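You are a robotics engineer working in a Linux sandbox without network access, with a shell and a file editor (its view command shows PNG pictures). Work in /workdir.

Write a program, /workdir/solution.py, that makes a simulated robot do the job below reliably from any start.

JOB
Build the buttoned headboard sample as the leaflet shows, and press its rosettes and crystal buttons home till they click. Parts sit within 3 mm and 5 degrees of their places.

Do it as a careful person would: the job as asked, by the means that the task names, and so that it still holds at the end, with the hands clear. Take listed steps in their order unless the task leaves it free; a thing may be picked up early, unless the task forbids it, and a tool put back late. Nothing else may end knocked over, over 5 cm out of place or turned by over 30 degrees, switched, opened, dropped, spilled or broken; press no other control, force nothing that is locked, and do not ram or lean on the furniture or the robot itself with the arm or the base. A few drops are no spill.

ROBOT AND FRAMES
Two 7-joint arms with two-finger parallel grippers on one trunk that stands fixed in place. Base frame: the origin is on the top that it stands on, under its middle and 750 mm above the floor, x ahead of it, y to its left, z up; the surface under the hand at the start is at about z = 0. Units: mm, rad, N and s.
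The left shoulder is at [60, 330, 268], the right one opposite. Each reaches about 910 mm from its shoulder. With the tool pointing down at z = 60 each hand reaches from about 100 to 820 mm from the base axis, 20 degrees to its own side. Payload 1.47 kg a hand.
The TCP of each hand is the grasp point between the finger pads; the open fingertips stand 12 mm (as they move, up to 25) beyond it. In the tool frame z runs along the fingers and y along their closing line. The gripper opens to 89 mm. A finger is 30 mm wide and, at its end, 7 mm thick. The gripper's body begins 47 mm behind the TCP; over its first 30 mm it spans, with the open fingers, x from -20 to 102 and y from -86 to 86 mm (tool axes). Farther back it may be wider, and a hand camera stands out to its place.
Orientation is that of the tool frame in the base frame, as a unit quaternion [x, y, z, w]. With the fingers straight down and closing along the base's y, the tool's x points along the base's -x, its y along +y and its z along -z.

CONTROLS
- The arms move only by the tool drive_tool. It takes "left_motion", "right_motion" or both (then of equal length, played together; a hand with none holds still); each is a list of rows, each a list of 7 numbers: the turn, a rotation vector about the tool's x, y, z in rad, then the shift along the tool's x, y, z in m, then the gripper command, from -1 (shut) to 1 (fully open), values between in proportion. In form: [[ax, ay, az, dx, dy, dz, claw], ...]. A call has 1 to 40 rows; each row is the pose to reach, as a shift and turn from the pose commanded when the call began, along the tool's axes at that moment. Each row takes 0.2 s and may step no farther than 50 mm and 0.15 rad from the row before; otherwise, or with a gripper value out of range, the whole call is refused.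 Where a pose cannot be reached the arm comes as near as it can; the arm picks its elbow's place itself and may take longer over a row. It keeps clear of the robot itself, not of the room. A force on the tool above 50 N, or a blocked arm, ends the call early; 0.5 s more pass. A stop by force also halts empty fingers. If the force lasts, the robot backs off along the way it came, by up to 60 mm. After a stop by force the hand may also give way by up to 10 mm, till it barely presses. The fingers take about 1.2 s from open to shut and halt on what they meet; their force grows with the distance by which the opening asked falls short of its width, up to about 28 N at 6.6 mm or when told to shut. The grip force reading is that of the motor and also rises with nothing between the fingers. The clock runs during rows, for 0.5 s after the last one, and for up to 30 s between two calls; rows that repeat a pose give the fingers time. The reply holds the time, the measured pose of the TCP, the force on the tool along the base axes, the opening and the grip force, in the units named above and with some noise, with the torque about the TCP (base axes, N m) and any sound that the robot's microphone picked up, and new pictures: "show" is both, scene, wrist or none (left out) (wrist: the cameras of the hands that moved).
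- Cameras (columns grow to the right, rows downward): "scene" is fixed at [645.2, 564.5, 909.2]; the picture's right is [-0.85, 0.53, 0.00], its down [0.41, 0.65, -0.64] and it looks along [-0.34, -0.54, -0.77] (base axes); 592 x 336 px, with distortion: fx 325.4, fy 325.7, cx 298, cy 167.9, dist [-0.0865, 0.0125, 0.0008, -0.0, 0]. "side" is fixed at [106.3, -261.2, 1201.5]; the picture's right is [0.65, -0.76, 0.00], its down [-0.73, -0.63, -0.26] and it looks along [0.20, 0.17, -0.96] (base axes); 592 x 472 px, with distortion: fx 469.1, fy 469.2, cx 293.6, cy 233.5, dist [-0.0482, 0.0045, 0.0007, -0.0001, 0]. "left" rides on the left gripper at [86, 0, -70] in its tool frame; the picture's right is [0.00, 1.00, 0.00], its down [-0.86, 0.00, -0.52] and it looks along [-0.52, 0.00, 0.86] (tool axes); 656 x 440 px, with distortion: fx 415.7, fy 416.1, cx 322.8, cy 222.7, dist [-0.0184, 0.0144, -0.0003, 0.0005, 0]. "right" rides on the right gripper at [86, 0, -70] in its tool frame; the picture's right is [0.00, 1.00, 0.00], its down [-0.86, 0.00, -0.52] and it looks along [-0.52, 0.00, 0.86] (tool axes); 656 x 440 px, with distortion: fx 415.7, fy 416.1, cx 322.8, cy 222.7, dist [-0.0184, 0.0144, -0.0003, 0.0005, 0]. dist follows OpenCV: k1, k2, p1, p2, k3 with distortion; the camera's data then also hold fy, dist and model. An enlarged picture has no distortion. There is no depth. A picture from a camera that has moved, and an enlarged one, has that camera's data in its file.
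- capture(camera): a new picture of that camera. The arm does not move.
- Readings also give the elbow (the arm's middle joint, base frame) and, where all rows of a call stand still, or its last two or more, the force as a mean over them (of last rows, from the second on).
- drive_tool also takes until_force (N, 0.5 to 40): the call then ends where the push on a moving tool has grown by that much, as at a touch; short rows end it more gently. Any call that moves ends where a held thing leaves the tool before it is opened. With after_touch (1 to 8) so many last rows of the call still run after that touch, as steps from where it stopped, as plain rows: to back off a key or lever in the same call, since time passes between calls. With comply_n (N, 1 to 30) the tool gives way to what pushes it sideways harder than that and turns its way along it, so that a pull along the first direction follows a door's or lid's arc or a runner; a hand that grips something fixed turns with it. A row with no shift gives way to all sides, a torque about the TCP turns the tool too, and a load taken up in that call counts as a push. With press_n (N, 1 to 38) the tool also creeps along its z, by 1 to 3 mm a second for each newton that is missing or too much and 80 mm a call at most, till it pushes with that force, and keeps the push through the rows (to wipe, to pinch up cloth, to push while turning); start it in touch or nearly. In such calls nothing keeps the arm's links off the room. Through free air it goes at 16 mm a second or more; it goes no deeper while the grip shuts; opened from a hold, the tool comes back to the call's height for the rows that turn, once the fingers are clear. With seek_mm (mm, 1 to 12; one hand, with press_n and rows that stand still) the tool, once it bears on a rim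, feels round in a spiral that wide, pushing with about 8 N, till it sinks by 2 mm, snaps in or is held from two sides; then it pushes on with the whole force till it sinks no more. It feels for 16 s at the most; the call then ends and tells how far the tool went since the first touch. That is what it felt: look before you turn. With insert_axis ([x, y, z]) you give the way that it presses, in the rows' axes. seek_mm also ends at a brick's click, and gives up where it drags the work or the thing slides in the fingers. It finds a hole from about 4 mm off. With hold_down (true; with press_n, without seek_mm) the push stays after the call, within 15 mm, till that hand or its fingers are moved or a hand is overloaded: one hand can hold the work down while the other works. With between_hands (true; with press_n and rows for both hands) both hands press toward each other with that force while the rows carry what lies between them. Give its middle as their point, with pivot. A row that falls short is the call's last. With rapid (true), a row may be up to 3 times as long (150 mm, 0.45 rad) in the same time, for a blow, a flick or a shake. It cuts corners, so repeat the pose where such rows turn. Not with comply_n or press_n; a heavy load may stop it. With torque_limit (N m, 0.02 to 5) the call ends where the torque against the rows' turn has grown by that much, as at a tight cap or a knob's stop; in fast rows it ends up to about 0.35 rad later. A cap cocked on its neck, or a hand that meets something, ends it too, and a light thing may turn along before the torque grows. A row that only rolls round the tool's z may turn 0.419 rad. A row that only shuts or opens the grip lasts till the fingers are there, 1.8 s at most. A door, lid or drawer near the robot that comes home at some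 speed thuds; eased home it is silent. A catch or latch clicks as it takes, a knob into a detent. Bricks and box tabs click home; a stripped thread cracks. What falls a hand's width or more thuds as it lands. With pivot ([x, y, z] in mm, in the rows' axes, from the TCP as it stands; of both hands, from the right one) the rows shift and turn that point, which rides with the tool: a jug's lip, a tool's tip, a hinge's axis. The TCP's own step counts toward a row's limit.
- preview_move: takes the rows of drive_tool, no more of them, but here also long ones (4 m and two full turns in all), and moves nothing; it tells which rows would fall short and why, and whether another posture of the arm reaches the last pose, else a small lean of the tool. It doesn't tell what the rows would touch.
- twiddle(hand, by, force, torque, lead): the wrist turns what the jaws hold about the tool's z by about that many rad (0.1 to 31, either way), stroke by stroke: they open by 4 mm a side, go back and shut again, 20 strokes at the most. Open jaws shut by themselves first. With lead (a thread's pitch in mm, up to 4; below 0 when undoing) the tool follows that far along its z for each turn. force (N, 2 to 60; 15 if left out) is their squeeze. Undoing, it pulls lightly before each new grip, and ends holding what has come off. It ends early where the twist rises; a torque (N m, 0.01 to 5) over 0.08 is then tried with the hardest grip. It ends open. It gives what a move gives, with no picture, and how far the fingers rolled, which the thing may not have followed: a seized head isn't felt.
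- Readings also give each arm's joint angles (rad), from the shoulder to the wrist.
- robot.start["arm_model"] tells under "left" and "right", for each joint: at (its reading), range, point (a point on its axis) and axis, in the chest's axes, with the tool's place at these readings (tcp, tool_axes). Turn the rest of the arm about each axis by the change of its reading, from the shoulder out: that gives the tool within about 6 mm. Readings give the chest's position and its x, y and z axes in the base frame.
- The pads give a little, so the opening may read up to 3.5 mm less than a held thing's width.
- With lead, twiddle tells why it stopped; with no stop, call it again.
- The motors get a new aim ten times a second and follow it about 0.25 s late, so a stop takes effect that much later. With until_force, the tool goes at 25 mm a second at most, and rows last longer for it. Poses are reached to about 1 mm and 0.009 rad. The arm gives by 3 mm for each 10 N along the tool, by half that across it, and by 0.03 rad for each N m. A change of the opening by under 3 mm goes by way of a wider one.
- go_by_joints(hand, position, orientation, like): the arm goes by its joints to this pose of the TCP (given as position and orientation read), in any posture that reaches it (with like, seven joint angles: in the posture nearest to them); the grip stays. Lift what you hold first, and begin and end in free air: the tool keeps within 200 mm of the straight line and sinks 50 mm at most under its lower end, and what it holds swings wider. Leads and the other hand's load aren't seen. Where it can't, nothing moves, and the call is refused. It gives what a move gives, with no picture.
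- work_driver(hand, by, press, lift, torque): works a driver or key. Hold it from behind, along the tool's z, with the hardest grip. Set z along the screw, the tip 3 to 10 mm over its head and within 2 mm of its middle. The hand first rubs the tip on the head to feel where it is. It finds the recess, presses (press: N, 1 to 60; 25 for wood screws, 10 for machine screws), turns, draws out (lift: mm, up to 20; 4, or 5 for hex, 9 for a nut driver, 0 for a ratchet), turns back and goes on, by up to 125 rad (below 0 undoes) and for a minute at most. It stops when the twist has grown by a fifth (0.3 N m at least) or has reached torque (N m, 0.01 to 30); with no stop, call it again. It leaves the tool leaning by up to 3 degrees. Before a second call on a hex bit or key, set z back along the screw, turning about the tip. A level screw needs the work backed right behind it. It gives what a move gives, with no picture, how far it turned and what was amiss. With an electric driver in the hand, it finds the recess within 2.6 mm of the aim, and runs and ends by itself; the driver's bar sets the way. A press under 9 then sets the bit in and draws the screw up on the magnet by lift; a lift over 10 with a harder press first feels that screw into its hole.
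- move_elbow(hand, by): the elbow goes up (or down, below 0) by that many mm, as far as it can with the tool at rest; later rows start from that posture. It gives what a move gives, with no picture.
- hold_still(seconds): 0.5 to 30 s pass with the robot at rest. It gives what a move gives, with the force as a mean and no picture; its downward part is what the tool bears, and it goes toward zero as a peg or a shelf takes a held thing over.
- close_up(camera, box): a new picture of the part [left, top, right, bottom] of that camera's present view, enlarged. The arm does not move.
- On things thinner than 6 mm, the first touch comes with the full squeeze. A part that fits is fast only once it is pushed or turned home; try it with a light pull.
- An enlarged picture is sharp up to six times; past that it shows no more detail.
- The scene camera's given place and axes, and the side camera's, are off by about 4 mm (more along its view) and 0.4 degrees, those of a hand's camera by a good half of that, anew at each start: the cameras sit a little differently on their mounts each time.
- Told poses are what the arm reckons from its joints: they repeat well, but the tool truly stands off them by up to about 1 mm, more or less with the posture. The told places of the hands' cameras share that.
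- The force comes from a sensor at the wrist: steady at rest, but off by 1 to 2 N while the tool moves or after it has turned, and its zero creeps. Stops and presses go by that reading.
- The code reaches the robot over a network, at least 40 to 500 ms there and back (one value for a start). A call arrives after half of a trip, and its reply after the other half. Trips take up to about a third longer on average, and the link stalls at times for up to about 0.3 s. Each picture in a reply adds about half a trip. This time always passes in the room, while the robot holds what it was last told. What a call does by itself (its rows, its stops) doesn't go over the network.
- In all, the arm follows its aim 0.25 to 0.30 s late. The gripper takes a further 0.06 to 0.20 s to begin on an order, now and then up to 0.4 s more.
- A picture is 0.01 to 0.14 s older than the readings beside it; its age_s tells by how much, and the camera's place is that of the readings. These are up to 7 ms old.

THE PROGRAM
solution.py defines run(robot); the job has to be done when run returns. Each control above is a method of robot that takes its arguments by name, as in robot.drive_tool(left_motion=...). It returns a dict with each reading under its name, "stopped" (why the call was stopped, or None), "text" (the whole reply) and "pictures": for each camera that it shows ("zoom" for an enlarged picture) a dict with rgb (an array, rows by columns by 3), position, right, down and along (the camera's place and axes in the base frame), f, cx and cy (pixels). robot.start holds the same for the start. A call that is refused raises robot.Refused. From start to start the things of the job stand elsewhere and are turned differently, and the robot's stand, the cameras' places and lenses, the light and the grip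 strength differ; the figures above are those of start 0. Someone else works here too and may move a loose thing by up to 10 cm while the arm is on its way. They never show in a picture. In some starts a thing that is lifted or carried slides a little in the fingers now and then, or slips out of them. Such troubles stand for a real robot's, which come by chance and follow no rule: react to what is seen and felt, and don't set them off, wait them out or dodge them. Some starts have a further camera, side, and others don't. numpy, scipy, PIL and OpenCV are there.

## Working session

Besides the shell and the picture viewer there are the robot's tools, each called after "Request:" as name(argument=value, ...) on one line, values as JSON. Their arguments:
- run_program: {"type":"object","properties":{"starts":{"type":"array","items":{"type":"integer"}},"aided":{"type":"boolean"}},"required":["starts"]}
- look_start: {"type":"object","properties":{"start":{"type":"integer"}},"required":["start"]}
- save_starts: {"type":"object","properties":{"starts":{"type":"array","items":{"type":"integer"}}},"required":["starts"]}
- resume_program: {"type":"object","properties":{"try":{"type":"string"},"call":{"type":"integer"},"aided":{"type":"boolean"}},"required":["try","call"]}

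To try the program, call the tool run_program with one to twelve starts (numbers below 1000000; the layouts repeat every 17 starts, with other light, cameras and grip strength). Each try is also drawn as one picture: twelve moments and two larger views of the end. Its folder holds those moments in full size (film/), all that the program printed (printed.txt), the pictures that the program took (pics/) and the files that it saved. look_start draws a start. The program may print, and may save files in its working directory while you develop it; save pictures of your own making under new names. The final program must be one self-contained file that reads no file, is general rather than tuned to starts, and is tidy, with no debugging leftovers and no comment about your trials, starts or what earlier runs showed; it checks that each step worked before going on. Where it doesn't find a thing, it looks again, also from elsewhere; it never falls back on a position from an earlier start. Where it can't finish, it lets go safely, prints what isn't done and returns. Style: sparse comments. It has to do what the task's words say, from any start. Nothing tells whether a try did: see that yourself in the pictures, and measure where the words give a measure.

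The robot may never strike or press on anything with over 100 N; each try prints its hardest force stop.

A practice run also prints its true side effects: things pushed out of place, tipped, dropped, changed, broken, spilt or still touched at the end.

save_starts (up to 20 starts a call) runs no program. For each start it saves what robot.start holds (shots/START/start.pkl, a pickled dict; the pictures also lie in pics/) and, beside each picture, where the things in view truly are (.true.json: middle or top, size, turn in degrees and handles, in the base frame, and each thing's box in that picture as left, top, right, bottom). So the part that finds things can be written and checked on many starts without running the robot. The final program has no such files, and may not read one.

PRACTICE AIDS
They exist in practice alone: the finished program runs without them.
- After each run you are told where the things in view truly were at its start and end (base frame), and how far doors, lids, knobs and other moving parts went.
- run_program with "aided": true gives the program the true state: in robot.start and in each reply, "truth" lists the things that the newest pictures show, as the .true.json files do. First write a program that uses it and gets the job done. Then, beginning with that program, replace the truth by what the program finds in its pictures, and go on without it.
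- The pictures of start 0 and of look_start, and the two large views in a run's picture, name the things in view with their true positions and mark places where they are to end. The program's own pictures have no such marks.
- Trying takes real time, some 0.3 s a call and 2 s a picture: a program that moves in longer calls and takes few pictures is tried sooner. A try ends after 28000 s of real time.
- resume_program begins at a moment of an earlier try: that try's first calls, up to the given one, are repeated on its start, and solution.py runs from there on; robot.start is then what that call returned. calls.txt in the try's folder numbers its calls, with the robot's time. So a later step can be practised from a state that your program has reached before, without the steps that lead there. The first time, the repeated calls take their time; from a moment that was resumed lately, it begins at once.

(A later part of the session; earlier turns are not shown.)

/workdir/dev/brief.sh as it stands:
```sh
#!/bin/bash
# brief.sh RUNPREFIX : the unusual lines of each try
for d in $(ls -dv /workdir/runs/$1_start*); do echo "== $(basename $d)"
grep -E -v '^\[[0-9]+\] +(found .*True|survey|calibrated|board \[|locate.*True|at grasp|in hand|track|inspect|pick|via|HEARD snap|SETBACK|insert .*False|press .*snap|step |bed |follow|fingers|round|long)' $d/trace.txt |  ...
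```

```bash
cd /workdir; cat dev/src/j_job.py | sed -n 1,400p
```

```text
# ---------------------------------------------------------------- the job

SPIRAL = [np.sqrt(k) * np.array([np.cos(2.4 * k - 2.4), np.sin(2.4 * k - 2.4)]) for k in range(1, 13)]


class Stuck(Exception):
    """The job can't go on."""


class Job:
    def __init__(self, robot):
        self.robot, self.sounds = robot, []
        self.hands = [Hand(robot, name, self.sounds) for name in ('left', 'right')]
        self.board = self.holder = self.leaflet = self.lost = None
        self.loose, self.seated = [], {}
        self.barred, self.pushes, self.patience = [], [], 4

    # ------------------------------------------------------------ what is where

    @property
    def room(self):
        """What stands round the work, with the walls behind the leaflet and beside the table."""
        back = self.leaflet.T[0, 3] + 190 if self.leaflet else 680
        side = min(-700, self.board.T[1, 3] - 850) if self.board else -700
        walls = [Part('wall', flat(back, 0)), Part('wall', flat(0, side, 0, -PI / 2))]
        return ROBOT + walls + [part for part in (self.leaflet, self.holder) if part]

    @property
    def work(self):
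        """The board with all that is on it."""
        if not self.board:
            return []
        dowels = [Part('dowel', self.board.T @ flat(x, y)) for x, y in DOWELS]
        return [self.board] + dowels + [Part(part.kind, self.board.T @ part.T) for part in self.seated.values()]

    @property
    def missing(self):
        kinds = [seat.kind for seat in SEATS if seat not in self.seated]
        for part in self.loose + [hand.load for hand in self.hands if hand.load]:
            kinds.remove(part.kind)
        return kinds

    def spare(self, kind):
        return [part for part in self.loose if part.kind == kind]

    def free_seats(self, kind):
        return [seat for seat in SEATS if seat.kind == kind and seat not in self.seated]

    def things(self, without=None):
        return [part for part in self.room + self.work + self.loose if part is not without and part.kind != 'wall']

    def obstacles(self, without=None):
        return Obstacles([part for part in self.room + self.work + self.loose if part is not without])

    def surroundings(self, hand):
        """All that this arm must keep clear of, apart from the robot itself."""
        held = [other.held for other in self.hands if other.load and other is not hand]
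        return Obstacles(self.room[len(ROBOT):] + self.work + self.loose + held)

    def travel(self, hand, T, posture):
        """Brings the hand to T, with the other one out of the way."""
        for other in self.hands:
            if other is not hand:
                self.park(other)
        if not hand.travel(self.surroundings(hand), T, posture):
            raise Setback('no free way')

    def park(self, hand):
        if not hand.parked:
            self.rise(hand)
            T = hand.station(95 if hand.side > 0 else 40, 425, 130, 330)
            hand.parked = hand.travel(self.surroundings(hand), T, hand.arm.best_posture(T)[0])

    def rise(self, hand):
        if hand.T[2, 3] < TRAVEL_HEIGHT - 10 or COLUMNS.hand_gap(hand.T, 44) < 10:
            hand.move(*way_out(hand.T)[1:], until_force=15)

    # ------------------------------------------------------------ looking round

    def survey(self, low, high, skip=()):
        """Pictures that together show the table between the corners, from two sides where they can."""
        spots = lattice(zip((*low, 25), (*high, 25)), 20)
        reach = np.min([np.linalg.norm(spots[:, :2] - hand.arm.shoulder[:2], axis=1) for hand in self.hands], 0)
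        spots = spots[(reach < 790) & (reach > 75) & (np.linalg.norm(spots[:, :2], axis=1) > 60)]
        obstacles, stops, shows = self.obstacles(), [], []
        for hand in self.hands:
            for _, T, posture in hand.lookouts:
                if obstacles.hand_gap(T, 0) > 15 and not any(np.allclose(T, view.tool, atol=5) for view in skip):
                    stops.append((hand, T, posture))
                    shows.append(in_sight(T @ MOUNT, spots))
        shows, chosen = np.array(shows, float), []
        for turn in range(60):
            count = shows[chosen].sum(0)
            gain = shows @ np.select([count == 0, count == 1, count == 2], [1.0, 0.3, 0.05], 0)
            if gain.max() > min(18, len(spots) / 12):
                chosen.append(gain.argmax())
            elif chosen and turn < 40:
                chosen.pop(0)
        views = []
        for hand, T, posture in (stops[i] for i in sorted(chosen)):
            try:
                if not hand.load:
                    hand.open_to(2)
                self.travel(hand, T, posture)
                views.append(hand.look())
            except Setback:
                continue
        trace('survey', len(views))  #dbg
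        return views

    def looks_round(self, hands, place, height):
        """Pictures of a place from this high, each from a side that is as new as can be."""
        obstacles, options, yaws = self.obstacles(), [], []
        for hand, yaw, back, more in product(hands, YAWS, (30, 80, 130), (0, 70)):
            T = pose((*place[:2] - back * rz(yaw)[:2, 0], height + more), downward(yaw))
            posture, strain = hand.arm.best_posture(T)
            if strain < 1.5 and obstacles.hand_gap(T, 89) > 25 and unblocked(T @ MOUNT, place[None])[0]:
                options.append((back / 300 + more / 150 + strain / 3, hand, yaw, T, posture))

        def worth(cost, hand, yaw, *_):
            return min([abs(wrap(yaw - other)) for other in yaws], default=0) - cost - 0.3 * hand.parked

        while options:
            options.sort(key=lambda option: worth(*option))
            _, hand, yaw, T, posture = options.pop()
            try:
                self.travel(hand, T, posture)
            except Setback:
                continue
            yaws.append(yaw)
            if not hand.load:
                hand.open_to(FULL_OPENING)
            yield hand.look()

    def calibrate(self, hand):
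        """Finds how the hand's camera truly sits, from three looks at the board's holes."""
        marks = np.array([(x, y, BOARD_TOP) for x, y in SOCKETS + DOWELS])
        views, seen = [], []
        for view in islice(self.looks_round([hand], self.board.middle, 190), 8):
            board = Part('board', fit([view], [self.board], (9, 9, 0, 0, 0, 0.04))[0] @ self.board.T)
            D, share, _ = fit([view], [board], (3, 3, 5, 0.01, 0.01, 0.01))
            views.append(view)
            if share > 0.55:
                uv = view.pix(apply(D @ board.T, marks))
                shown = sample(view.clear, uv)[:, 0] > 0.99
                seen.append((view, marks[shown], uv[shown]))
                if len(seen) == 3:
                    break
        if len(seen) < 2:
            raise Setback("the board can't be made out from near")

        def errors(x):
            hand.offset[:] = twist(x[:6])
            T = self.board.T @ flat(x[6], x[7], 0, x[8])
            misses = [(view.pix(apply(T, P)) - uv).ravel() for view, P, uv in seen]
            return np.concatenate(misses + [x[:3] / 10, x[3:6] / 0.02])

        x = least_squares(errors, np.zeros(9), x_scale=[1, 1, 1, 0.003, 0.003, 0.003, 1, 1, 0.01]).x
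        hand.offset[:] = twist(x[:6])
        trace('calibrated', hand.name, x[:3], x[3:6] * 1000, np.sqrt((errors(x) ** 2).mean()))  #dbg
        self.board.T = self.board.T @ flat(x[6], x[7], 0, x[8])
        return views

    def table(self):
        if not self.board:
            return (-40, -720), (800, 900)
        return (-40, self.board.T[1, 3] - 640), (self.leaflet.T[0, 3] + 150, self.board.T[1, 3] + 640)

    def take_stock(self, views, low, high):
        """Adds the missing parts that the pictures show."""
        for family in (('pink pad', 'teal pad'), ('stile', 'rail'), ('rosette',), ('button',)):
            wanted = [kind for kind in self.missing if kind in family]
            for part in find(views, wanted, self.things(), low, high) if wanted else ():
                if part.score > 0.3 and part.kind in self.missing:
                    in_holder = self.holder and Obstacles([self.holder]).gap(apply(part.T, [(0, 0, 12)])) < 0
                    self.loose.append(Part(part.kind, raised(part.T, 6 if in_holder else 0)))
                (0.27 < part.score < 0.45) and trace('  found', part.kind, part.middle, round(part.score, 2), part.score > 0.3)  #dbg

    def first_look(self):
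        views = []
        for least in (0.35, 0.25, 0.12):
            views += self.survey((200, -300), (620, 480), views)
            boards = find(views, ['board'], ROBOT, (0, -700), (800, 900))
            if boards and boards[0].score > least:
                break
        else:
            raise Setback("the board isn't to be seen")
        self.board = boards[0]
        self.leaflet = find_leaflet(views, self.board)
        for hand in self.hands[::-1]:
            views += self.calibrate(hand)
        views += self.survey(*self.table())
        holders = find(views, ['holder'], self.things(), *self.table())
        self.holder = next((part for part in holders if part.score > 0.3), None)
        trace('board', self.board.T[:3, 3], yaw_of(self.board.T), 'leaflet', self.leaflet.T[:3, 3], 'holder', self.holder and self.holder.middle)  #dbg
        self.take_stock(views, *self.table())
        tried = []
        for kind in self.missing:
            self.follow_up(kind, views, *self.table(), tried)

    def study(self, guess):
        """Finds from several near looks how a part lies, whichever way that is; None if there is no such part."""
        small = guess.kind in ROUND
        views = list(islice(self.looks_round(self.hands, guess.middle, guess.middle[2] + (130 if small else 190)), 4))
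        if len(views) < 2:
            return None
        if small:
            nearer = suspects(views, guess.kind, self.things(), guess.middle[:2] - 60, guess.middle[:2] + 60)
            guess = next((other for other in nearer if apart(other.T, guess.T) < 28), guess)
        part, around = (any_round_pose if small else any_long_pose)(views, guess, self.things()), self.obstacles()
        borne = part.lowest < 4 or around.gap(apply(part.T, part.shape.cloud)) < 8
        trace('study', guess.kind, guess.middle, '%.2f ->' % guess.score, part.middle, 'lean %.2f low %.1f score %.2f' % (part.lean, part.lowest, part.score), borne, len(views))  #dbg
        if part.score < 0.38 or part.lowest < -5 or not borne or around.gap(part.middle[None]) < 1:
            return None
        part.studied = True
        return part.moved(part.middle, least_turn(part.T[:3, 2], (0, 0, 1))) if part.lean < 0.07 else part

    def follow_up(self, kind, views, low, high, tried, hunches=()):
        """Takes a near look at the likeliest places that the pictures show; gives the part, if one lies there."""
        def new(guess):
            return all(other.kind != kind or apart(guess.T, other.T) > 20 for other in tried)

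        likely = [guess for guess in suspects(views, kind, self.things(), low, high)
                  if guess.score > 0.3 and new(guess)]
        trace('suspects', kind, [(guess.middle, round(float(guess.score), 2)) for guess in likely[:4]])  #dbg
        for guess in filter(new, [*likely[:3], *hunches]):
            tried.append(guess)
            part = self.study(guess)
            if part:
                self.loose.append(part)
                return part

    def search(self, kind, lost=None):
        """Looks for a part round the place where it was lost and then all over the table."""
        areas, views, tried = [self.table()] * (1 if self.spare(kind) else 4), [], []
        if lost:
            reach, (low, high) = 190 + SHAPES[kind].size[0] / 2, self.table()
            areas.insert(0, (np.maximum(low, lost.middle[:2] - reach), np.minimum(high, lost.middle[:2] + reach)))
        for low, high in areas:
            known = len(self.loose)
            views += self.survey(low, high, views)
            self.check_board(views)
            part = self.follow_up(kind, views, low, high, tried, [lowered(lost, self.obstacles())] if lost else [])
            if part:
                return self.adopt(part)
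            self.take_stock(views, low, high)
            if any(part.kind == kind for part in self.loose[known:]):
                return
        if not self.spare(kind):
            raise Stuck(f'no further {kind} is to be found')

    def adopt(self, part):
        """A part that has fallen into a seat only needs pressing."""
        local = Part(part.kind, inv(self.board.T) @ part.T)
        for seat in self.free_seats(part.kind):
            askew = part.kind not in ROUND and abs(np.sin(yaw_of(local.T) - yaw_of(seat.T))) > 0.04
            if apart(local.T, seat.T) < 3 and local.T[2, 3] < seat.T[2, 3] + 12 and local.lean < 0.2 and not askew:
                home = Part(seat.kind, seat.T)
                if self.press(None, home):
                    self.loose.remove(part)
                    self.seated[seat] = home

    # ------------------------------------------------------------ taking a part

    def choose(self, kind):
        """The next part to take and its seat: fallen ones first, by way of the table if need be."""
        spare = self.spare(kind)
        fallen = [part for part in spare if part.studied]
        for parts in filter(None, (fallen, [part for part in spare if part not in fallen])):
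            plan, seat = self.pair_up(parts, self.free_seats(kind))
            aside = self.aside(parts) if not plan or plan.cost > 7 else None
            if aside and (not plan or aside.cost + 5 < plan.cost):
                return aside, None
            if plan:
                return plan, seat
        if self.barred:
            self.barred.clear()
            return self.choose(kind)
        near = Obstacles(spare)
        blockers = [other for other in self.loose
                    if other.kind != kind and near.gap(apply(other.T, other.shape.cloud)) < 25]
        return self.aside(blockers), None

    def aside(self, parts):
        """A plan to lay one of the parts on a free spot."""
        for part in parts:
            obstacles = self.obstacles(part)
            plans = [best_plan([hand], part, obstacles, obstacles, self.rests(hand, part.kind, obstacles), self.barred)
                     for hand in self.hands]
            if any(plans):
                return min(filter(None, plans), key=lambda plan: plan.cost)

    def pair_up(self, parts, seats):
        """Shares the seats out among the parts by reach, and plans for the pair that is easiest now."""
        efforts = np.array([[min(hand.effort(part.middle) + hand.effort(place) for hand in self.hands)
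                             + np.linalg.norm(part.middle - place) / 1000
                             for place in (apply(self.board.T, seat.middle) for seat in seats)] for part in parts])
        shared = sorted(zip(*linear_sum_assignment(efforts)), key=lambda pair: efforts[pair])
        plans = []
        for i, j in shared + [(i, efforts[i].argmin()) for i, j in shared if j != efforts[i].argmin()]:
            around = Obstacles(self.room + [other for other in self.loose if other is not parts[i]])
            goals = seat_goals(self.board, seats[j])
            plan = best_plan(self.hands, parts[i], self.obstacles(parts[i]), around, goals, self.barred)
            if plan:
                plans.append((plan.cost + 3 * ((i, j) not in shared), plan, seats[j]))
                if plan.cost < 1.5:
                    break
        return min(plans, key=lambda option: option[0], default=(0, None, None))[1:]

    def rests(self, hand, kind, obstacles):
        """Goals on spots of the table that are clear of other things and handy for this arm, or better for both."""
        y, (length, width, _) = self.board.T[1, 3], SHAPES[kind].size
        grid = lattice(((200, self.leaflet.T[0, 3]), (y - 480, y + 480), (15, 15)), 25)
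        room = obstacles.distances(grid, slice(None)).min(0)
        efforts = np.array([sum(other.effort(p) * (1 if other is hand else 0.05) for other in self.hands)
                            for p in grid])
        spots = []
        for i in np.argsort(efforts - np.minimum(room, 70 + length / 3) / 25):
            new = all(np.linalg.norm(grid[i, :2] - spot) > 70 for spot in spots)
            if len(spots) < 8 and room[i] > width / 2 + 33 and new:
                spots.append(grid[i, :2])
        return rest_goals(self.hands, obstacles, kind, spots)

    def lose(self, part, why):
        """Forgets where the part is; gives the setback that has it looked for."""
        self.loose.remove(part)
        return Setback(why, part)

    def locate(self, view, part, lengthwise=True):
        """Fits a loose part to a near picture; one that has been studied may be hard to see from here."""
        if part.kind == 'button':
            axes, shifts = axes_near(part.T[:3, 2], 0.55, 0.08), lattice(((-8, 8), (-8, 8), (0, 0)), 0.5)
            seen = follow_button(view, part, axes, shifts, self.things(part))
            fits = seen.score > 0.13 and seen.T[:3, 2] @ part.T[:3, 2] > np.cos(0.2)
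        else:
            span = (7 * lengthwise, 7, 0, 0, 0, 0 if part.kind in ROUND else 0.05)
            D, share, _ = fit([view], [part], span, self.things(part), pose(part.middle, rz(yaw_of(part.T))))
            seen = Part(part.kind, D @ part.T, share)
            fits = seen.score > 0.4
        trace('locate', part.kind, seen.middle, 'moved', seen.middle - part.middle, 'score %.2f alike %.2f' % (seen.score, resemblance(view, view.clear, seen, 0.2)), fits)  #dbg
        alike = resemblance(view, view.clear, seen, 0.2) > 0.3
        if fits and alike:
            part.T = seen.T
        elif not (part.studied and (fits or alike)):
            raise self.lose(part, f"the {part.kind} isn't as it was")

    def over_end(self, hand, part, T):
        """The pose T, moved along a bar till the camera looks straight down on its end; None where there is no room."""
        along = part.T[:3, 0] * np.sign(part.T[:3, 0] @ T[:3, 0])
        end, obstacles = part.middle + along * part.shape.size[0] / 2, self.obstacles()
        for shift in range(0, 150, 10):
            U = pose(shift * along) @ T
            if obstacles.hand_gap(U, round(hand.opening)) < 5:
                return None
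            _, down, ahead = apply(inv(U @ MOUNT), end)
            if down > -0.45 * ahead:
                return U if hand.reaches(U) else None

    def pick(self, plan):
        hand, part = plan.hand, plan.part

        def way():
            return way_out(part.T @ inv(plan.grip))

        def approach(*poses, step=5.0):
            if hand.move(*poses, step=step, until_force=5):
                raise self.lose(part, f'the hand met something on its way to the {part.kind}')

        trace('pick', hand.name, part.kind, part.middle, 'cost %.1f' % plan.cost, 'tilt %.2f' % np.arccos(min(1, -way()[0][2, 2])), 'lean %.2f' % part.lean, plan.width, plan.opening, plan.posture)  #dbg
        self.barred.append((hand, way()[0]))
        self.travel(hand, way()[3], plan.posture)
        hand.open_to(plan.opening)
        self.locate(hand.look(), part)
        if not hand.reaches(*way()[2::-1]):
            raise Setback(f"the arm can't get down to the {part.kind}")
        over_end = self.over_end(hand, part, way()[2]) if part.kind in BARS else None
        if over_end is not None:
            approach(over_end)
            self.locate(hand.look(), part)
        approach(*way()[2:0:-1])
        self.locate(hand.look(), part, part.kind not in BARS)
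        hand.settle(way()[1], 1.0)
        approach(way()[0], step=2.5)
        if np.linalg.norm((hand.T - way()[0])[:3, 3]) > 4:
            raise Setback(f"the arm can't get down to the {part.kind}")
        grip = inv(hand.T) @ part.T
        trace('at grasp', (inv(way()[0]) @ hand.T)[:3, 3])  #dbg
        hand.open_to(0)
        if abs(hand.opening - plan.width + 1) > 3:
            hand.open_to(plan.opening)
            raise self.lose(part, f'the fingers missed the {part.kind}')
        self.loose.remove(part)
        self.sounds.clear()
        hand.load, hand.width = Part(part.kind, centred(part.kind, grip)), plan.width
        if hand.move(way()[1], step=5, until_force=12):
            hand.lay_down()
            raise Setback(f'the {part.kind} caught on something', part)
        self.barred.pop()
        if hand.move(*way()[2:], until_force=12):
            raise Setback(f'the {part.kind} met something on its way')
```

```bash
cd /workdir; cat dev/src/j_job.py | sed -n 400,730p
```

```text
            raise Setback(f'the {part.kind} met something on its way')

    def turn_over(self, giver):
        """Passes a bar or pad that lay on its edge or its face to the other hand, which takes it by its top."""
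        taker = self.hands[giver is self.hands[0]]
        for offer, posture, plan in meetings(giver, taker, self.obstacles())[:30:5]:
            trace('meeting', giver.name, offer[:3, 3], offer[:3, 2], posture, plan.posture, 'cost %.1f' % plan.cost)  #dbg
            self.park(taker)
            taker.open_to(plan.opening)
            if not giver.travel(self.surroundings(giver), offer, posture):
                continue
            part = giver.held
            if not taker.travel(self.surroundings(taker), part.T @ inv(plan.grip) @ STAND_OFF, plan.posture):
                continue
            D, share, _ = fit([taker.look()], [part], (4, 5, 3, 0.05, 0.05, 0.08), frame=part.frame)
            trace('offered', apply(D, part.middle) - part.middle, turn_between(part.T, D @ part.T) * 1000, 'share %.2f' % share)  #dbg
            part.T = D @ part.T if share > 0.4 else part.T
            T = part.T @ inv(plan.grip)
            if taker.reaches(T @ STAND_OFF, T) and not taker.move(T @ STAND_OFF, T, step=5, until_force=5):
                taker.open_to(0)
                trace('taken', taker.opening, taker.force, giver.force)  #dbg
                if abs(taker.opening - plan.width + 1) < 3:
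                    taker.load, taker.width = Part(part.kind, centred(part.kind, inv(taker.T) @ part.T)), plan.width
                    giver.load = None
                    giver.open_to(giver.width + 26)
                    giver.move(giver.T @ STAND_OFF, until_force=8)
                    return
            taker.open_to(plan.opening)
            taker.move(T @ STAND_OFF)

    def sweep(self, part):
        """Shifts a part that lies hemmed in to where the fingers have room for it; tells whether there was a way."""
        plan = best_sweep(self.hands, part, self.obstacles(part), self.pushes)
        if not plan:
            return False
        hand, way = plan.hand, way_out(plan.start)
        trace('sweep', hand.name, part.middle, part.T[:3, 2], plan.start[:3, 3], plan.way, 'drags' * plan.drags, plan.opening)  #dbg
        self.pushes.append((hand, plan.start))
        hand.open_to(plan.opening)
        self.travel(hand, way[3], plan.posture)
        hand.move(way[2], until_force=5)
        hand.settle(way[2], 1.0)
        touched = hand.move(plan.start, step=2.5, until_force=3)
        trace('down', hand.T[:3, 3], touched, hand.force)  #dbg
        if plan.drags:
            bearing = raised(hand.T, -1.5 * touched)
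            hand.move(bearing, pose(plan.way) @ bearing, step=4, until_force=18)
        elif not touched:
            hand.move(pose(plan.way) @ plan.start, step=5, until_force=5)
        trace('swept', hand.T[:3, 3], bool(hand.stopped), hand.force)  #dbg
        self.loose.remove(part)
        self.lost = part.moved(part.middle + (hand.T - plan.start)[:3, 3] * (1, 1, 0))
        return True

    # ------------------------------------------------------------ seating a part

    def track(self, view, hiding=(), strictness=1.0):
        """The board's pose as this picture has it, or None."""
        work, frame = self.work, pose(view.tool[:3, 3] * (1, 1, 0))
        D, share, _ = fit([view], work, (4, 4, 2, 0.008, 0.008, 0.015), work + self.loose + list(hiding), frame)
        T = D @ self.board.T
        trace('track', T[:3, 3] - self.board.T[:3, 3], turn_between(self.board.T, T) * 1000, 'share %.2f n %d' % (share, _))  #dbg
        if share > strictness * (0.62 if self.free_seats('pink pad') else 0.48):
            self.board.T = flat(*T[:2, 3], 0, yaw_of(T))
            return T

    def coverage(self, camera):
        """How much of the board and the table round it a camera sees from this pose."""
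        return in_sight(camera, apply(self.board.T, lattice(((-200, 200), (-230, 230), (20, 20)), 30))).mean()

    def check_board(self, views):
        """Finds the work anew if the pictures show that it has been moved."""
        views = sorted((view for view in views if self.coverage(view.T) > 0.3), key=lambda view: -self.coverage(view.T))
        if not views:
            return

        def fitted(T, rough=False):
            parts = [Part(part.kind, T @ inv(self.board.T) @ part.T) for part in self.work]
            if rough:
                parts = [part for part in parts if part.kind != 'dowel']
                D, share, _ = fit(views[:1], parts[:9], (24, 24, 0, 0, 0, 0.13), parts)
            else:
                D, share, _ = fit(views[:2], parts, (6, 6, 0, 0, 0, 0.03), parts)
            return Part('board', D @ T, share)

        best = fitted(self.board.T)
        if best.score < 0.5:
            starts = product(range(-90, 91, 45), range(-90, 91, 45), (0,), (-0.25, 0, 0.25))
            boards = sorted((fitted(self.board.T @ flat(*start), True) for start in starts), key=lambda b: -b.score)
            best = max((fitted(board.T) for board in boards[:4]), key=lambda board: board.score)
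        trace('board again', best.T[:3, 3] - self.board.T[:3, 3], 'share %.2f' % best.score)  #dbg
        if best.score > 0.5:
            self.board.T = best.T

    def find_board(self, hand):
        """Looks at the work from high above."""
        self.rise(hand)
        views, obstacles = [], self.obstacles()
        stops = [stop for stop in hand.lookouts if obstacles.hand_gap(stop[1], 0) > 15]
        for _, T, _ in sorted(stops, key=lambda stop: -self.coverage(stop[1] @ MOUNT))[:30]:
            posture, strain = hand.arm.best_posture(T, like=hand.joints)
            if len(views) < 2 and strain < 3 and hand.travel(self.surroundings(hand), T, posture):
                views.append(hand.look())
        self.check_board(views)

    def carry(self, hand, goals, around, height):
        """Brings the load this high over the easiest goal, anew if it has swung; gives that goal and a picture."""
        for _ in range(3):
            grip = hand.load.T
            _, goal, posture = put_choice(hand.arm, hand.joints, around, grip, hand.width, goals(grip, hand.width))
            if goal is None:
                break
            self.travel(hand, way_out(goal @ inv(grip))[3], posture)
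            if hand.move(raised(goal @ inv(grip), height), until_force=8, step=5):
                raise Setback(f'the {hand.load.kind} met something on its way')
            view = hand.look()
            seen = in_fingers(view, hand.load)
            trace('in hand', hand.load.kind, seen is not None and (Part(hand.load.kind, seen).middle - hand.load.middle, Rotation.from_matrix(seen[:3, :3] @ grip[:3, :3].T).as_rotvec() * 1000))  #dbg
            hand.load.T = grip if seen is None else seen
            if np.linalg.norm(turn_between(grip, hand.load.T)) < 0.1:
                return goal, view
            self.rise(hand)
        raise Setback(f"the {hand.load.kind} can't be put there as it is held")

    def set_down(self, hand):
        """Lays the load on a free spot of the table, or failing that on what is under the hand."""
        kind, obstacles = hand.load.kind, self.obstacles()
        over_table = [stop[1:] for stop in hand.lookouts if abs(stop[1][1, 3] - self.board.T[1, 3]) < 400]
        for _ in range(2):
            try:
                self.carry(hand, self.rests(hand, kind, obstacles), obstacles, 30)
                break
            except Setback:
                if not hand.load:
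                    raise
                self.rise(hand)
                nearest = min(over_table, key=lambda stop: np.abs(stop[1] - hand.joints).sum())
                hand.travel(self.surroundings(hand), *nearest)
        self.lost = hand.held
        trace('set down', kind, self.lost.middle, 'lean %.2f slant %.2f' % (self.lost.lean, slant(hand.T)))  #dbg
        hand.lay_down()

    def aim(self, hand, seat):
        """Brings the load over its seat; gives the board's pose as seen from there, and the goal in its axes."""
        around = Obstacles(self.room + self.loose)
        for strictness in (1.0, 0.85, 0.7):
            goal, view = self.carry(hand, seat_goals(self.board, seat), around, ENTRY[seat.kind] + 40)
            local = inv(self.board.T) @ goal
            board = self.track(view, [Part(seat.kind, view.tool @ hand.load.T)], strictness)
            if board is not None:
                return board, local
            self.find_board(hand)
        raise Setback("the board can't be made out from near")

    def put(self, hand, seat):
        kind = seat.kind
        for _ in range(2):
            board, local = self.aim(hand, seat)
            if self.insert(hand, kind, board @ local @ inv(hand.load.T), board[:3, :2] @ np.sign(seat.T[:2, 3])):
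                break
            self.rise(hand)
        else:
            raise Setback(f"the {kind} won't go in")
        hand.release()
        part = Part(kind, local)
        seen = None if kind in ROUND else self.inspect(hand, part)
        if not seen and not self.press(hand, part):
            raise Setback(f"the {kind} isn't home", Part(kind, self.board.T @ local))
        self.seated[seat] = seen or part

    def insert(self, hand, kind, T, outward):
        """Lowers the load toward the tool pose T; where it lands on a flat, it tries the places round about."""
        release = release_height(kind, T, hand.width)
        T = pose(0.6 * outward * (kind in BARS)) @ T
        aim, level, pokes = T, np.inf, []
        hand.move(raised(T, ENTRY[kind] + 6), step=10, until_force=8)
        for _ in range(14):
            hand.settle(raised(aim, min(level, ENTRY[kind] + 1) + 4))
            hand.lower(T[2, 3] + release)
            height = hand.T[2, 3] - T[2, 3]
            trace('insert', kind, 'off', hand.T[:2, 3] - T[:2, 3], 'height %.1f release %.1f' % (height, release), height > release + 2)  #dbg
            if kind in BARS and height < 7.5:
                return hand.bed(T[2, 3] + release, outward)
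            if height < release + 2 and ('pad' not in kind or BOARD_TOP + height < FRAME_TOP - 1):
                return True
            if height < level - 5:
                inside = height < ENTRY[kind] - 5
                spacing = (0.6, 0.6) if inside or 'pad' in kind else (2.2, 1.0) if kind in BARS else (1.4, 1.4)
                middle = pose((*hand.T[:2, 3], T[2, 3]), T[:3, :3]) if np.isfinite(level) else T
                level, pokes = height, [flat(*T[:2, :2] @ (spacing * poke)) @ middle for poke in SPIRAL]
            if not pokes:
                break
            aim = pokes.pop(0)
            hand.move(raised(hand.T, max(level, height) + 5 - height), step=3)
        return False

    def inspect(self, hand, part):
        """Looks how a bar or pad sits; gives it in the board's axes if it is home, else None."""
        view = hand.look()
        board = self.track(view, [Part(part.kind, self.board.T @ part.T)])
        board = self.board.T if board is None else board
        D, share, _ = fit([view], [Part(part.kind, board @ part.T)], (3, 3, 4, 0.04, 0.04, 0.02), self.work)
        seen = inv(board) @ D @ board @ part.T
        trace('inspect', part.kind, seen[:3, 3] - part.T[:3, 3], turn_between(part.T, seen) * 1000, 'share %.2f' % share, self.sounds)  #dbg
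        square = np.linalg.norm(turn_between(part.T, seen)) < 0.03
        if share > 0.65 and square and apart(seen, part.T) < 2.8 and seen[2, 3] < part.T[2, 3] + 1.5:
            return Part(part.kind, flat(*seen[:2, 3], part.T[2, 3], yaw_of(seen)))

    def pressing_pose(self, part, yaw, tilt=0.0):
        """The tool's pose when the shut fingertips bear on the part's middle, with it home."""
        top = apply(self.board.T @ part.T, (0, 0, part.shape.size[2]))
        return pose(top, downward(yaw, tilt)) @ pose((-12 * np.sign(tilt), 0, -fingertip(0) - 3.5 * abs(tilt)))

    def come_to_press(self, part):
        """Brings the hand that reaches the part best over it; gives that hand and its yaw and tilt."""
        for hand in self.hands:
            self.rise(hand)
        placed, options = Part(part.kind, self.board.T @ part.T), []
        around = Obstacles(self.room + [other for other in self.loose if apart(other.T, placed.T) > 5])
        for hand, yaw, tilt in product(self.hands, YAWS, (0, -0.2, 0.2)):
            way = way_out(self.pressing_pose(part, yaw, tilt))
            posture, strain = hand.arm.best_posture(way[3], way[0])
            if strain < 6:
                gap = min(around.hand_gap(T, 0) for T in way)
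                cost = strain + 8 * abs(tilt) + hand.effort(way[0][:3, 3]) + cramped(gap)
                options.append((cost, hand, yaw, tilt, way, posture))
        for cost, hand, yaw, tilt, way, posture in sorted(options, key=lambda option: option[0])[:4]:
            if np.isfinite(cost):
                hand.open_to(44)
                self.travel(hand, way[3], posture)
                if hand.reaches(*way[2::-1]):
                    hand.move(way[2])
                    self.track(hand.look(), [placed])
                    return hand, yaw, tilt
        raise Setback(f'no hand gets at the {part.kind} to press it', placed)

    def press(self, hand, part):
        """Presses the part with shut fingertips, of this hand if it has room; tells whether it is home."""
        T = self.pressing_pose(part, yaw_of(hand.T) + PI) if hand else None
        roomy = hand and Obstacles(self.room + self.loose).hand_gap(T, 0) >= 5
        if not roomy or not hand.reaches(raised(T, 18), raised(T, -3)):
            hand, yaw, tilt = self.come_to_press(part)
            T = self.pressing_pose(part, yaw, tilt)
        hand.open_to(0)
        hand.move(raised(T, 22), until_force=8, step=10)
        for force in (10, 18):
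            hand.settle(raised(T, 16), 1.0)
            hand.move(raised(T, -8), step=1, until_force=force)
            height = hand.T[2, 3] - T[2, 3]
            trace('press', 'height %.1f' % height, bool(hand.stopped), self.sounds)  #dbg
            hand.move(raised(hand.T, 12), step=5)
            clicked, level = self.sounds[-1:] == ['snap'], -3 < height < (1 if part.kind in ROUND else 2)
            if clicked or level and (force > 10 or part.kind not in ROUND):
                self.sounds.clear()
                return True
        return False

    # ------------------------------------------------------------ the whole job

    def advance(self, kind):
        """Takes the next step toward seating a part of this kind."""
        for hand in self.hands:
            self.rise(hand)
        holding = [hand for hand in self.hands if hand.load]
        if holding:
            self.set_down(holding[0])
        elif self.lost and self.lost.kind in self.missing:
            lost, self.lost = self.lost, None
            self.search(lost.kind, lost)
        elif not self.spare(kind):
            self.search(kind)
        else:
            plan, seat = self.choose(kind)
            stubborn = [part for part in self.spare(kind)
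                        if not plan or sum(apart(T, part.T) < 75 for _, T in self.barred + self.pushes) % 6 == 5]
            if any(map(self.sweep, stubborn)):
                return
            if not plan:
                why, self.patience = f'no hand gets at a {kind}', self.patience - 1
                raise self.lose(stubborn[0], why) if self.patience else Stuck(why)
            self.pick(plan)
            if seat:
                self.put(plan.hand, seat)
            elif plan.part.upper_side:
                self.turn_over(plan.hand)

    def fill(self, kind):
        """Seats one more part of this kind."""
        free = len(self.free_seats(kind))
        for _ in range(50):
            try:
                self.advance(kind)
            except (Setback, self.robot.Refused) as setback:
                print(f'{kind}: {setback}')
                trace('SETBACK')  #dbg
                self.lost = getattr(setback, 'lost', None) or self.lost
            if len(self.free_seats(kind)) < free:
                return
        raise Stuck(f"a {kind} can't be seated")

    def withdraw(self):
        """Lets go of what is still held and takes the hands away."""
        for hand in self.hands:
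            with suppress(Setback, self.robot.Refused):
                if hand.load:
                    self.set_down(hand)
        for hand in self.hands:
            with suppress(Setback, self.robot.Refused):
                self.park(hand)


def run(robot):
    job = Job(robot)
    try:
        job.first_look()
        for seat in SEATS:
            job.fill(seat.kind)
    except (Stuck, Setback, robot.Refused) as reason:
        print(f'Stopped: {reason}.')
    job.withdraw()
    left = Counter(seat.kind for seat in SEATS if seat not in job.seated)
    if left:
        print('Not seated: ' + ', '.join(f'{count} x {kind}' for kind, count in left.items()))
    else:
        print('The headboard is built.')
```

```bash
cd /workdir/dev; cat x_corner.py; cat ed.py; diff <(cat src_v1/h_plan.py) src/h_plan.py | head -120; bash brief.sh 035 200 14 | head -120
```

```text
# dev: lay small parts into corners and gaps on purpose, then let the program recover
import os
_start = int(os.getcwd().split('start')[-1]); _rng = np.random.default_rng(_start); _done = set(); _put = Job.put; _fill = Job.fill
_kind = 'button' if _start % 2 else 'rosette'
def _putting(job, hand, seat):
    n = len(job.free_seats(seat.kind))
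    if seat.kind != _kind or n in _done or n > 5:
        return _put(job, hand, seat)
    _done.add(n); kind = seat.kind
    board, local = job.aim(hand, seat); sx, sy = np.sign(seat.T[:2, 3])
    if kind == 'rosette' and (n + _start // 2) % 2:
        goal = board @ flat(sx * 68, sy * 98, BOARD_TOP, yaw_of(local)); T = goal @ inv(hand.load.T)
        T = raised(T, FRAME_TOP + 2 - lowest_finger(T, 28)); how = 'flat'
        hand.move(raised(T, 40)); hand.settle(raised(T, 20)); hand.move(T, step=3, until_force=4)
    else:
        job.rise(hand)
        if kind == 'rosette': spot, lean = apply(board, (sx * 64, sy * 94, 72)), _rng.choice([1.2, 1.35])
        else:
            H = inv(board) @ job.holder.T; gap = (H[0, 3] + 20 - 115) / 2
            spot = [(gap, _rng.uniform(-120, 120)), (gap, _rng.uniform(-120, 120)), (135, _rng.uniform(-140, 140)), (_rng.uniform(-100, 100), 163 * sy)][n % 4]
            spot, lean = apply(board, (*spot, 75)), _rng.choice([0.6, 0.9])
        def goals(grip, width):
            out = []
            for yaw, side in product(YAWS, (-1, 1)):
                lying = Part(kind, pose(R=rz(yaw) @ ry(lean) @ rz(side * PI / 2 - np.arctan2(grip[1, 1], grip[1, 0]))))
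                out.append((3 * _rng.random(), lying.moved(spot).T))
            return out
        how = 'lean %.2f' % lean
        try: job.carry(hand, goals, job.obstacles(), 0)
        except Setback as s:
            trace('FORCED failed', s)
            if not hand.load: raise
            job.rise(hand); return _put(job, hand, seat)
    lost = hand.held; hand.load = None; hand.open_to(hand.width + 12); hand.move(raised(hand.T, 30), step=5)
    trace('FORCED', how, Part(kind, inv(board) @ lost.T).middle)
    raise Setback('forced', lost)
def _filling(job, kind):
    if _kind == 'rosette' and 'pad' in kind: raise Stuck('rosettes done')
    return _fill(job, kind)
Job.put, Job.fill = _putting, _filling
import glob
def _p(f): return glob.glob('/workdir/dev/src/'+f.replace('.py','')+'*.py')[0]
def sub(f,a,b):
    f=_p(f); s=open(f).read(); assert s.count(a)==1,(f,a,s.count(a)); open(f,'w').write(s.replace(a,b))
def between(f,a,b,new):
    f=_p(f); s=open(f).read(); i=s.index(a); j=s.index(b,i) if b else len(s); open(f,'w').write(s[:i]+new+s[j:])
29a30,40
> @dataclass
> class Sweep:
>     """How a hand shifts a part by `way`, with the tool at `start`; it `drags` if the fingertips bear on its top."""
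>     hand: object
>     start: np.ndarray
>     way: np.ndarray
>     drags: bool
>     opening: float
>     posture: np.ndarray
> 
> 
171,172c182,183
< def best_sweep(hands, part, obstacles, barred):
<     """A push that brings a hemmed-in part into the open, or at least stirs it: (hand, opening, start, way, posture)."""
---
> def ways_clear(part, obstacles):
>     """Level shifts for a hemmed-in part, as (heading, shift); first those that are free and end in the open."""
175,176d185
<     if room < -9:
<         return None
180c189
<     for heading, length in product(headings, range(40, 201, 20)):
---
>     for heading, length in product(headings, range(40, 201, 20)) if room > -9 else ():
186a196,203
>     return [option[1:] for option in sorted(options, key=lambda option: option[0])]
> 
> 
> def best_sweep(hands, part, obstacles, barred):
>     """How to shift a hemmed-in part, pushed from behind or else drawn along under the fingertips; or None."""
>     cloud, ground = apply(part.T, part.shape.cloud), np.array([*part.middle[:2], part.lowest])
>     top = cloud[:, 2].max()
>     crown = pose((*cloud[cloud[:, 2] > top - 5, :2].mean(0), top - 6 + fingertip(0)))
192c209
<     def starts(heading):
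---
>     def from_behind(heading):
194c211
<         heights = [z for z in (5, 11, 18, 28) if z < np.ptp(cloud[:, 2]) - 5]
---
>         heights = [z for z in (5, 11, 18, 22, 28) if z < top - ground[2] - 5]
199,200c216,217
<                 found.append((opening, start))
<         return sorted(found, key=lambda option: option[0])
---
>                 found.append((False, opening, start))
>         return sorted(found, key=lambda option: option[1])
202,203c219,224
<     for _, heading, way in sorted(options, key=lambda option: option[0]):
<         for opening, start in starts(heading):
---
>     on_top = [crown @ pose(R=downward(yaw)) @ pose((aside, 0, 0))
>               for aside, yaw in product((0, -5, 5, -10, 10), yaw_of(part.T) + np.arange(24) * PI / 12)]
>     tried = sum(apart(T, crown) < 15 for _, T in barred)
>     from_above = [(True, 0, start) for start in on_top if tried < 2 and roomy(way_out(start), 0)]
>     for heading, way in ways_clear(part, obstacles):
>         for drags, opening, start in from_behind(heading) + from_above:
209c230
<                         return hand, opening, start, way, posture
---
>                         return Sweep(hand, start, way, drags, opening, posture)
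== 035_start0
[216] FORCED lean 1.35 [64.1 94.7 72.1]
rosette: forced
[228] board again [-0.2 -0.6  0. ] share 0.78
[228] suspects rosette [(array([551.1,  12.8,  27. ]), 0.75), (array([ 557.1, -113.2,   27. ]), 0.48), (array([ 557.1, -152.2,   27. ]), 0.46), (array([ 554.1, -188.2,   27. ]), 0.44)]
[237] study rosette [545.1  15.8  27. ] 0.75 -> [546.8  17.4  27.6] lean 0.01 low 18.5 score 0.72 True 4
[280] FORCED flat [68.5 97.6 44.9]
rosette: forced
[292] board again [-0.8 -0.9  0. ] share 0.73
[292] suspects rosette [(array([ 558.6, -170.3,    9. ]), 0.46), (array([ 555.6, -107.3,   27. ]), 0.43), (array([552.6,  -8.3,  27. ]), 0.43), (array([537.6,  -2.3,  45. ]), 0.42)]
[301] study rosette [ 543.6 -179.3   27. ] 0.51 -> [ 545.6 -200.8   36.9] lean 2.01 low 22.6 score 0.16 True 4
[309] study rosette [ 552.6 -110.3   45. ] 0.35 -> [566.4 -90.   44.2] lean 1.58 low 30.2 score 0.24 True 4
[317] study rosette [534.6   6.7  45. ] 0.53 -> [544.4  13.2  44.5] lean 0.24 low 32.4 score 0.71 True 4
[365] refused [564.1  67.8 196.7] [0.4 0.2 0.1 2.  0.2 0.7 2.4] [542.2  76.3 160. ] [ 0.1  0.3  0.1  2.1  1.3  1.1 -2.3]
[371] FORCED lean 1.35 [64.3 93.7 72.1]
== 035_start4
[217] FORCED lean 1.35 [63.7 94.8 71.6]
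rosette: forced
[227] board again [0.5 0.7 0. ] share 0.81
[227] suspects rosette [(array([511.4,  68.2,  27. ]), 0.75), (array([541.4,  23.2,  27. ]), 0.48), (array([538.4, -12.8,  27. ]), 0.48), (array([544.4, -27.8,   9. ]), 0.46)]
[236] study rosette [511.4  68.2  27. ] 0.57 -> [513.8  68.5  27.7] lean 2.82 low 18.5 score 0.73 True 4
[250] set down rosette [ 417.3 -300.1   44.4] lean 1.60 slant 1.16
[264] board again [-1.3  0.   0. ] share 0.88
[264] suspects rosette [(array([ 417.3, -303.1,    9. ]), 0.95), (array([423.3, -99.1,   9. ]), 0.31), (array([519.3, -99.1,  27. ]), 0.31)]
[273] study rosette [ 414.3 -306.1    9. ] 0.92 -> [ 413.4 -303.6   13.4] lean 1.47 low -1.4 score 0.61 True 4
[281] STOPPED drive_tool stopped in row 11 (right hand): the arm was blocked (hand on something outside); the commanded pose is now the measured one
rosette: the hand met something on its way to the rosette
[291] board again [-0.1 -0.3  0. ] share 0.89
[291] suspects rosette [(array([ 414.1, -306.4,    9. ]), 0.95), (array([ 426.1, -102.4,    9. ]), 0.33)]
[300] study rosette [ 414.1 -306.4    9. ] 0.95 -> [ 413.5 -303.8   13.2] lean 1.48 low -1.5 score 0.56 True 4
== 035_start6
[211] locate rosette [604.4 391.4   9. ] moved [-0.3  6.7  0. ] score 0.14 alike 0.00 False
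rosette: the rosette isn't as it was
[221] suspects rosette [(array([538.8, 315.7,   9. ]), 0.83)]
[230] study rosette [538.8 312.7   9. ] 0.88 -> [540.6 311.2   9.1] lean 0.00 low 0.1 score 0.74 True 4
[248] FORCED flat [68.  97.7 44.7]
rosette: forced
[258] board again [ 1.2 -0.3  0. ] share 0.74
[258] suspects rosette [(array([503.4,  52.8,   9. ]), 0.76), (array([542.4,  97.8,  27. ]), 0.72), (array([419.4,  73.8,   9. ]), 0.72), (array([500.4,   7.8,   9. ]), 0.65)]
[267] study rosette [500.4  73.8   9. ] 0.58 -> [507.5 103.3  25.1] lean 0.83 low 8.8 score 0.14 True 4
[275] study rosette [542.4  97.8  27. ] 0.69 -> [543.1  98.3  27.2] lean 0.00 low 18.2 score 0.71 True 4
[320] FORCED lean 1.20 [-64.1  95.1  71.6]
rosette: forced
[332] board again [-0.2  0.1  0. ] share 0.74
[332] suspects rosette [(array([427.1, 111.6,  27. ]), 0.7), (array([499.1, -56.4,   9. ]), 0.6), (array([553.1,  -8.4,  27. ]), 0.49), (array([556.1,  24.6,  27. ]), 0.48)]
== 035_start8
[221] FORCED lean 1.35 [63.7 94.4 72.3]
rosette: forced
[233] board again [-0.  -0.8  0. ] share 0.76
[233] suspects rosette [(array([516.5, -12.9,  27. ]), 0.73), (array([378.5,   2.1,   9. ]), 0.48), (array([303.5, -69.9,   9. ]), 0.45), (array([ 366.5, -198.9,    9. ]), 0.44)]
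[242] study rosette [510.5 -12.9  27. ] 0.73 -> [512.7 -11.6  27.8] lean 0.00 low 18.7 score 0.74 True 4
[242] refused [490.9   1.8 157.3] [ 0.6  0.3  0.1  1.9 -0.   1.  -1.9] [183.1 193.9 160. ] [ 1.3  0.3  0.1  1.9 -0.   1.  -0.2]
[243] refused [353.1 124.6 240.3] [ 0.9  0.2  0.1  1.7 -0.   1.2 -1.1] [183.1 193.9 160. ] [ 1.3  0.3  0.1  1.9 -0.   1.  -0.2]
[243] refused [353.1 124.6 240.3] [ 0.9  0.2  0.1  1.7 -0.   1.2 -1.1] [183.1 193.9 160. ] [ 1.3  0.3  0.1  1.9 -0.   1.  -0.2]
[244] refused [272.  168.3 240. ] [ 1.2  0.2 -0.1  1.7  0.   1.2 -0.7] [183.1 193.9 160. ] [ 1.3  0.3  0.1  1.9 -0.   1.  -0.2]
rosette: no free way
[299] FORCED flat [-68.6 -98.2  44. ]
rosette: forced
[310] board again [ 1.5 -1.8  0. ] share 0.75
[310] suspects rosette [(array([ 367.7, -201.4,   27. ]), 0.71), (array([517.7, -42.4,  27. ]), 0.57), (array([490.7, -15.4,  45. ]), 0.55), (array([ 508.7, -210.4,   27. ]), 0.53)]
== 035_start14
[214] FORCED flat [-67.8  97.8  43.6]
rosette: forced
[224] board again [-0.1  0.2  0. ] share 0.76
[224] suspects rosette [(array([372.1,  87. ,  27. ]), 0.84), (array([513.1, 105. ,  27. ]), 0.53), (array([537.1, -99. ,  27. ]), 0.44), (array([540.1, -18. ,   9. ]), 0.4)]
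[233] study rosette [369.1  87.   27. ] 0.82 -> [369.2  86.3  27.2] lean 0.00 low 18.2 score 0.66 True 4
[285] FORCED lean 1.20 [-64.2  93.8  72.1]
rosette: forced
[297] board again [ 0.2 -0.2 -0. ] share 0.74
[297] suspects rosette [(array([520. , 119.7,   9. ]), 0.58), (array([535. , -99.3,  27. ]), 0.45), (array([ 421. , -120.3,   27. ]), 0.44), (array([556. , -42.3,   9. ]), 0.41)]
[306] study rosette [511.  107.7  27. ] 0.40 -> [501.  108.   31.4] lean 1.10 low 14.9 score 0.16 True 4
[314] study rosette [529.  -90.3  27. ] 0.51 -> [533.8 -73.2  53.5] lean 1.96 low 39.0 score 0.18 True 4
[322] study rosette [ 394.  -117.3   27. ] 0.22 -> [ 393.6 -105.2   39.2] lean 2.17 low 25.1 score 0.18 True 4
[330] study rosette [382.  104.7   9. ] 0.34 -> [389.8  84.2  16.4] lean 0.41 low 2.6 score 0.22 True 4
[377] board again [-0.3 -0.1  0. ] share 0.73
== 035_start16
stile: the stile slipped out
[85] STOPPED drive_tool stopped in row 1 (right hand): the held thing left the tool; the commanded pose is now the measured one
[103] board again [-0.3  0.   0. ] share 0.89
[103] suspects stile [(array([ 466.2, -160.9,    9. ]), 0.93), (array([ 466.2, -199.9,   45. ]), 0.66), (array([ 469.2, -199.9,   45. ]), 0.66), (array([ 472.2, -199.9,   45. ]), 0.66)]
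[112] study stile [ 466.2 -160.9    9. ] 0.93 -> [ 466.  -158.8    8.9] lean 0.01 low -0.7 score 0.85 True 4
[258] refused [535.1 220.7 196.4] [ 0.2  0.1  0.   2.  -0.   1.   2.4] [502.9 251.6 160. ] [-0.5  0.4  0.1  2.1  1.1  1.6 -2.6]
[264] FORCED lean 1.35 [64.4 93.8 72.6]
rosette: forced
[274] board again [-0.2 -0.6  0. ] share 0.83
[274] suspects rosette [(array([502.9, 182.9,  27. ]), 0.67), (array([298.9,  11.9,  45. ]), 0.51), (array([517.9, 143.9,  27. ]), 0.43), (array([520.9,  80.9,  27. ]), 0.42)]
[283] study rosette [502.9 182.9  27. ] 0.66 -> [499.7 180.6  27.2] lean 0.01 low 18.1 score 0.75 True 4
[337] FORCED flat [67.9 97.6 44.5]
rosette: forced
[347] board again [ 0.2 -0.7  0. ] share 0.82
```

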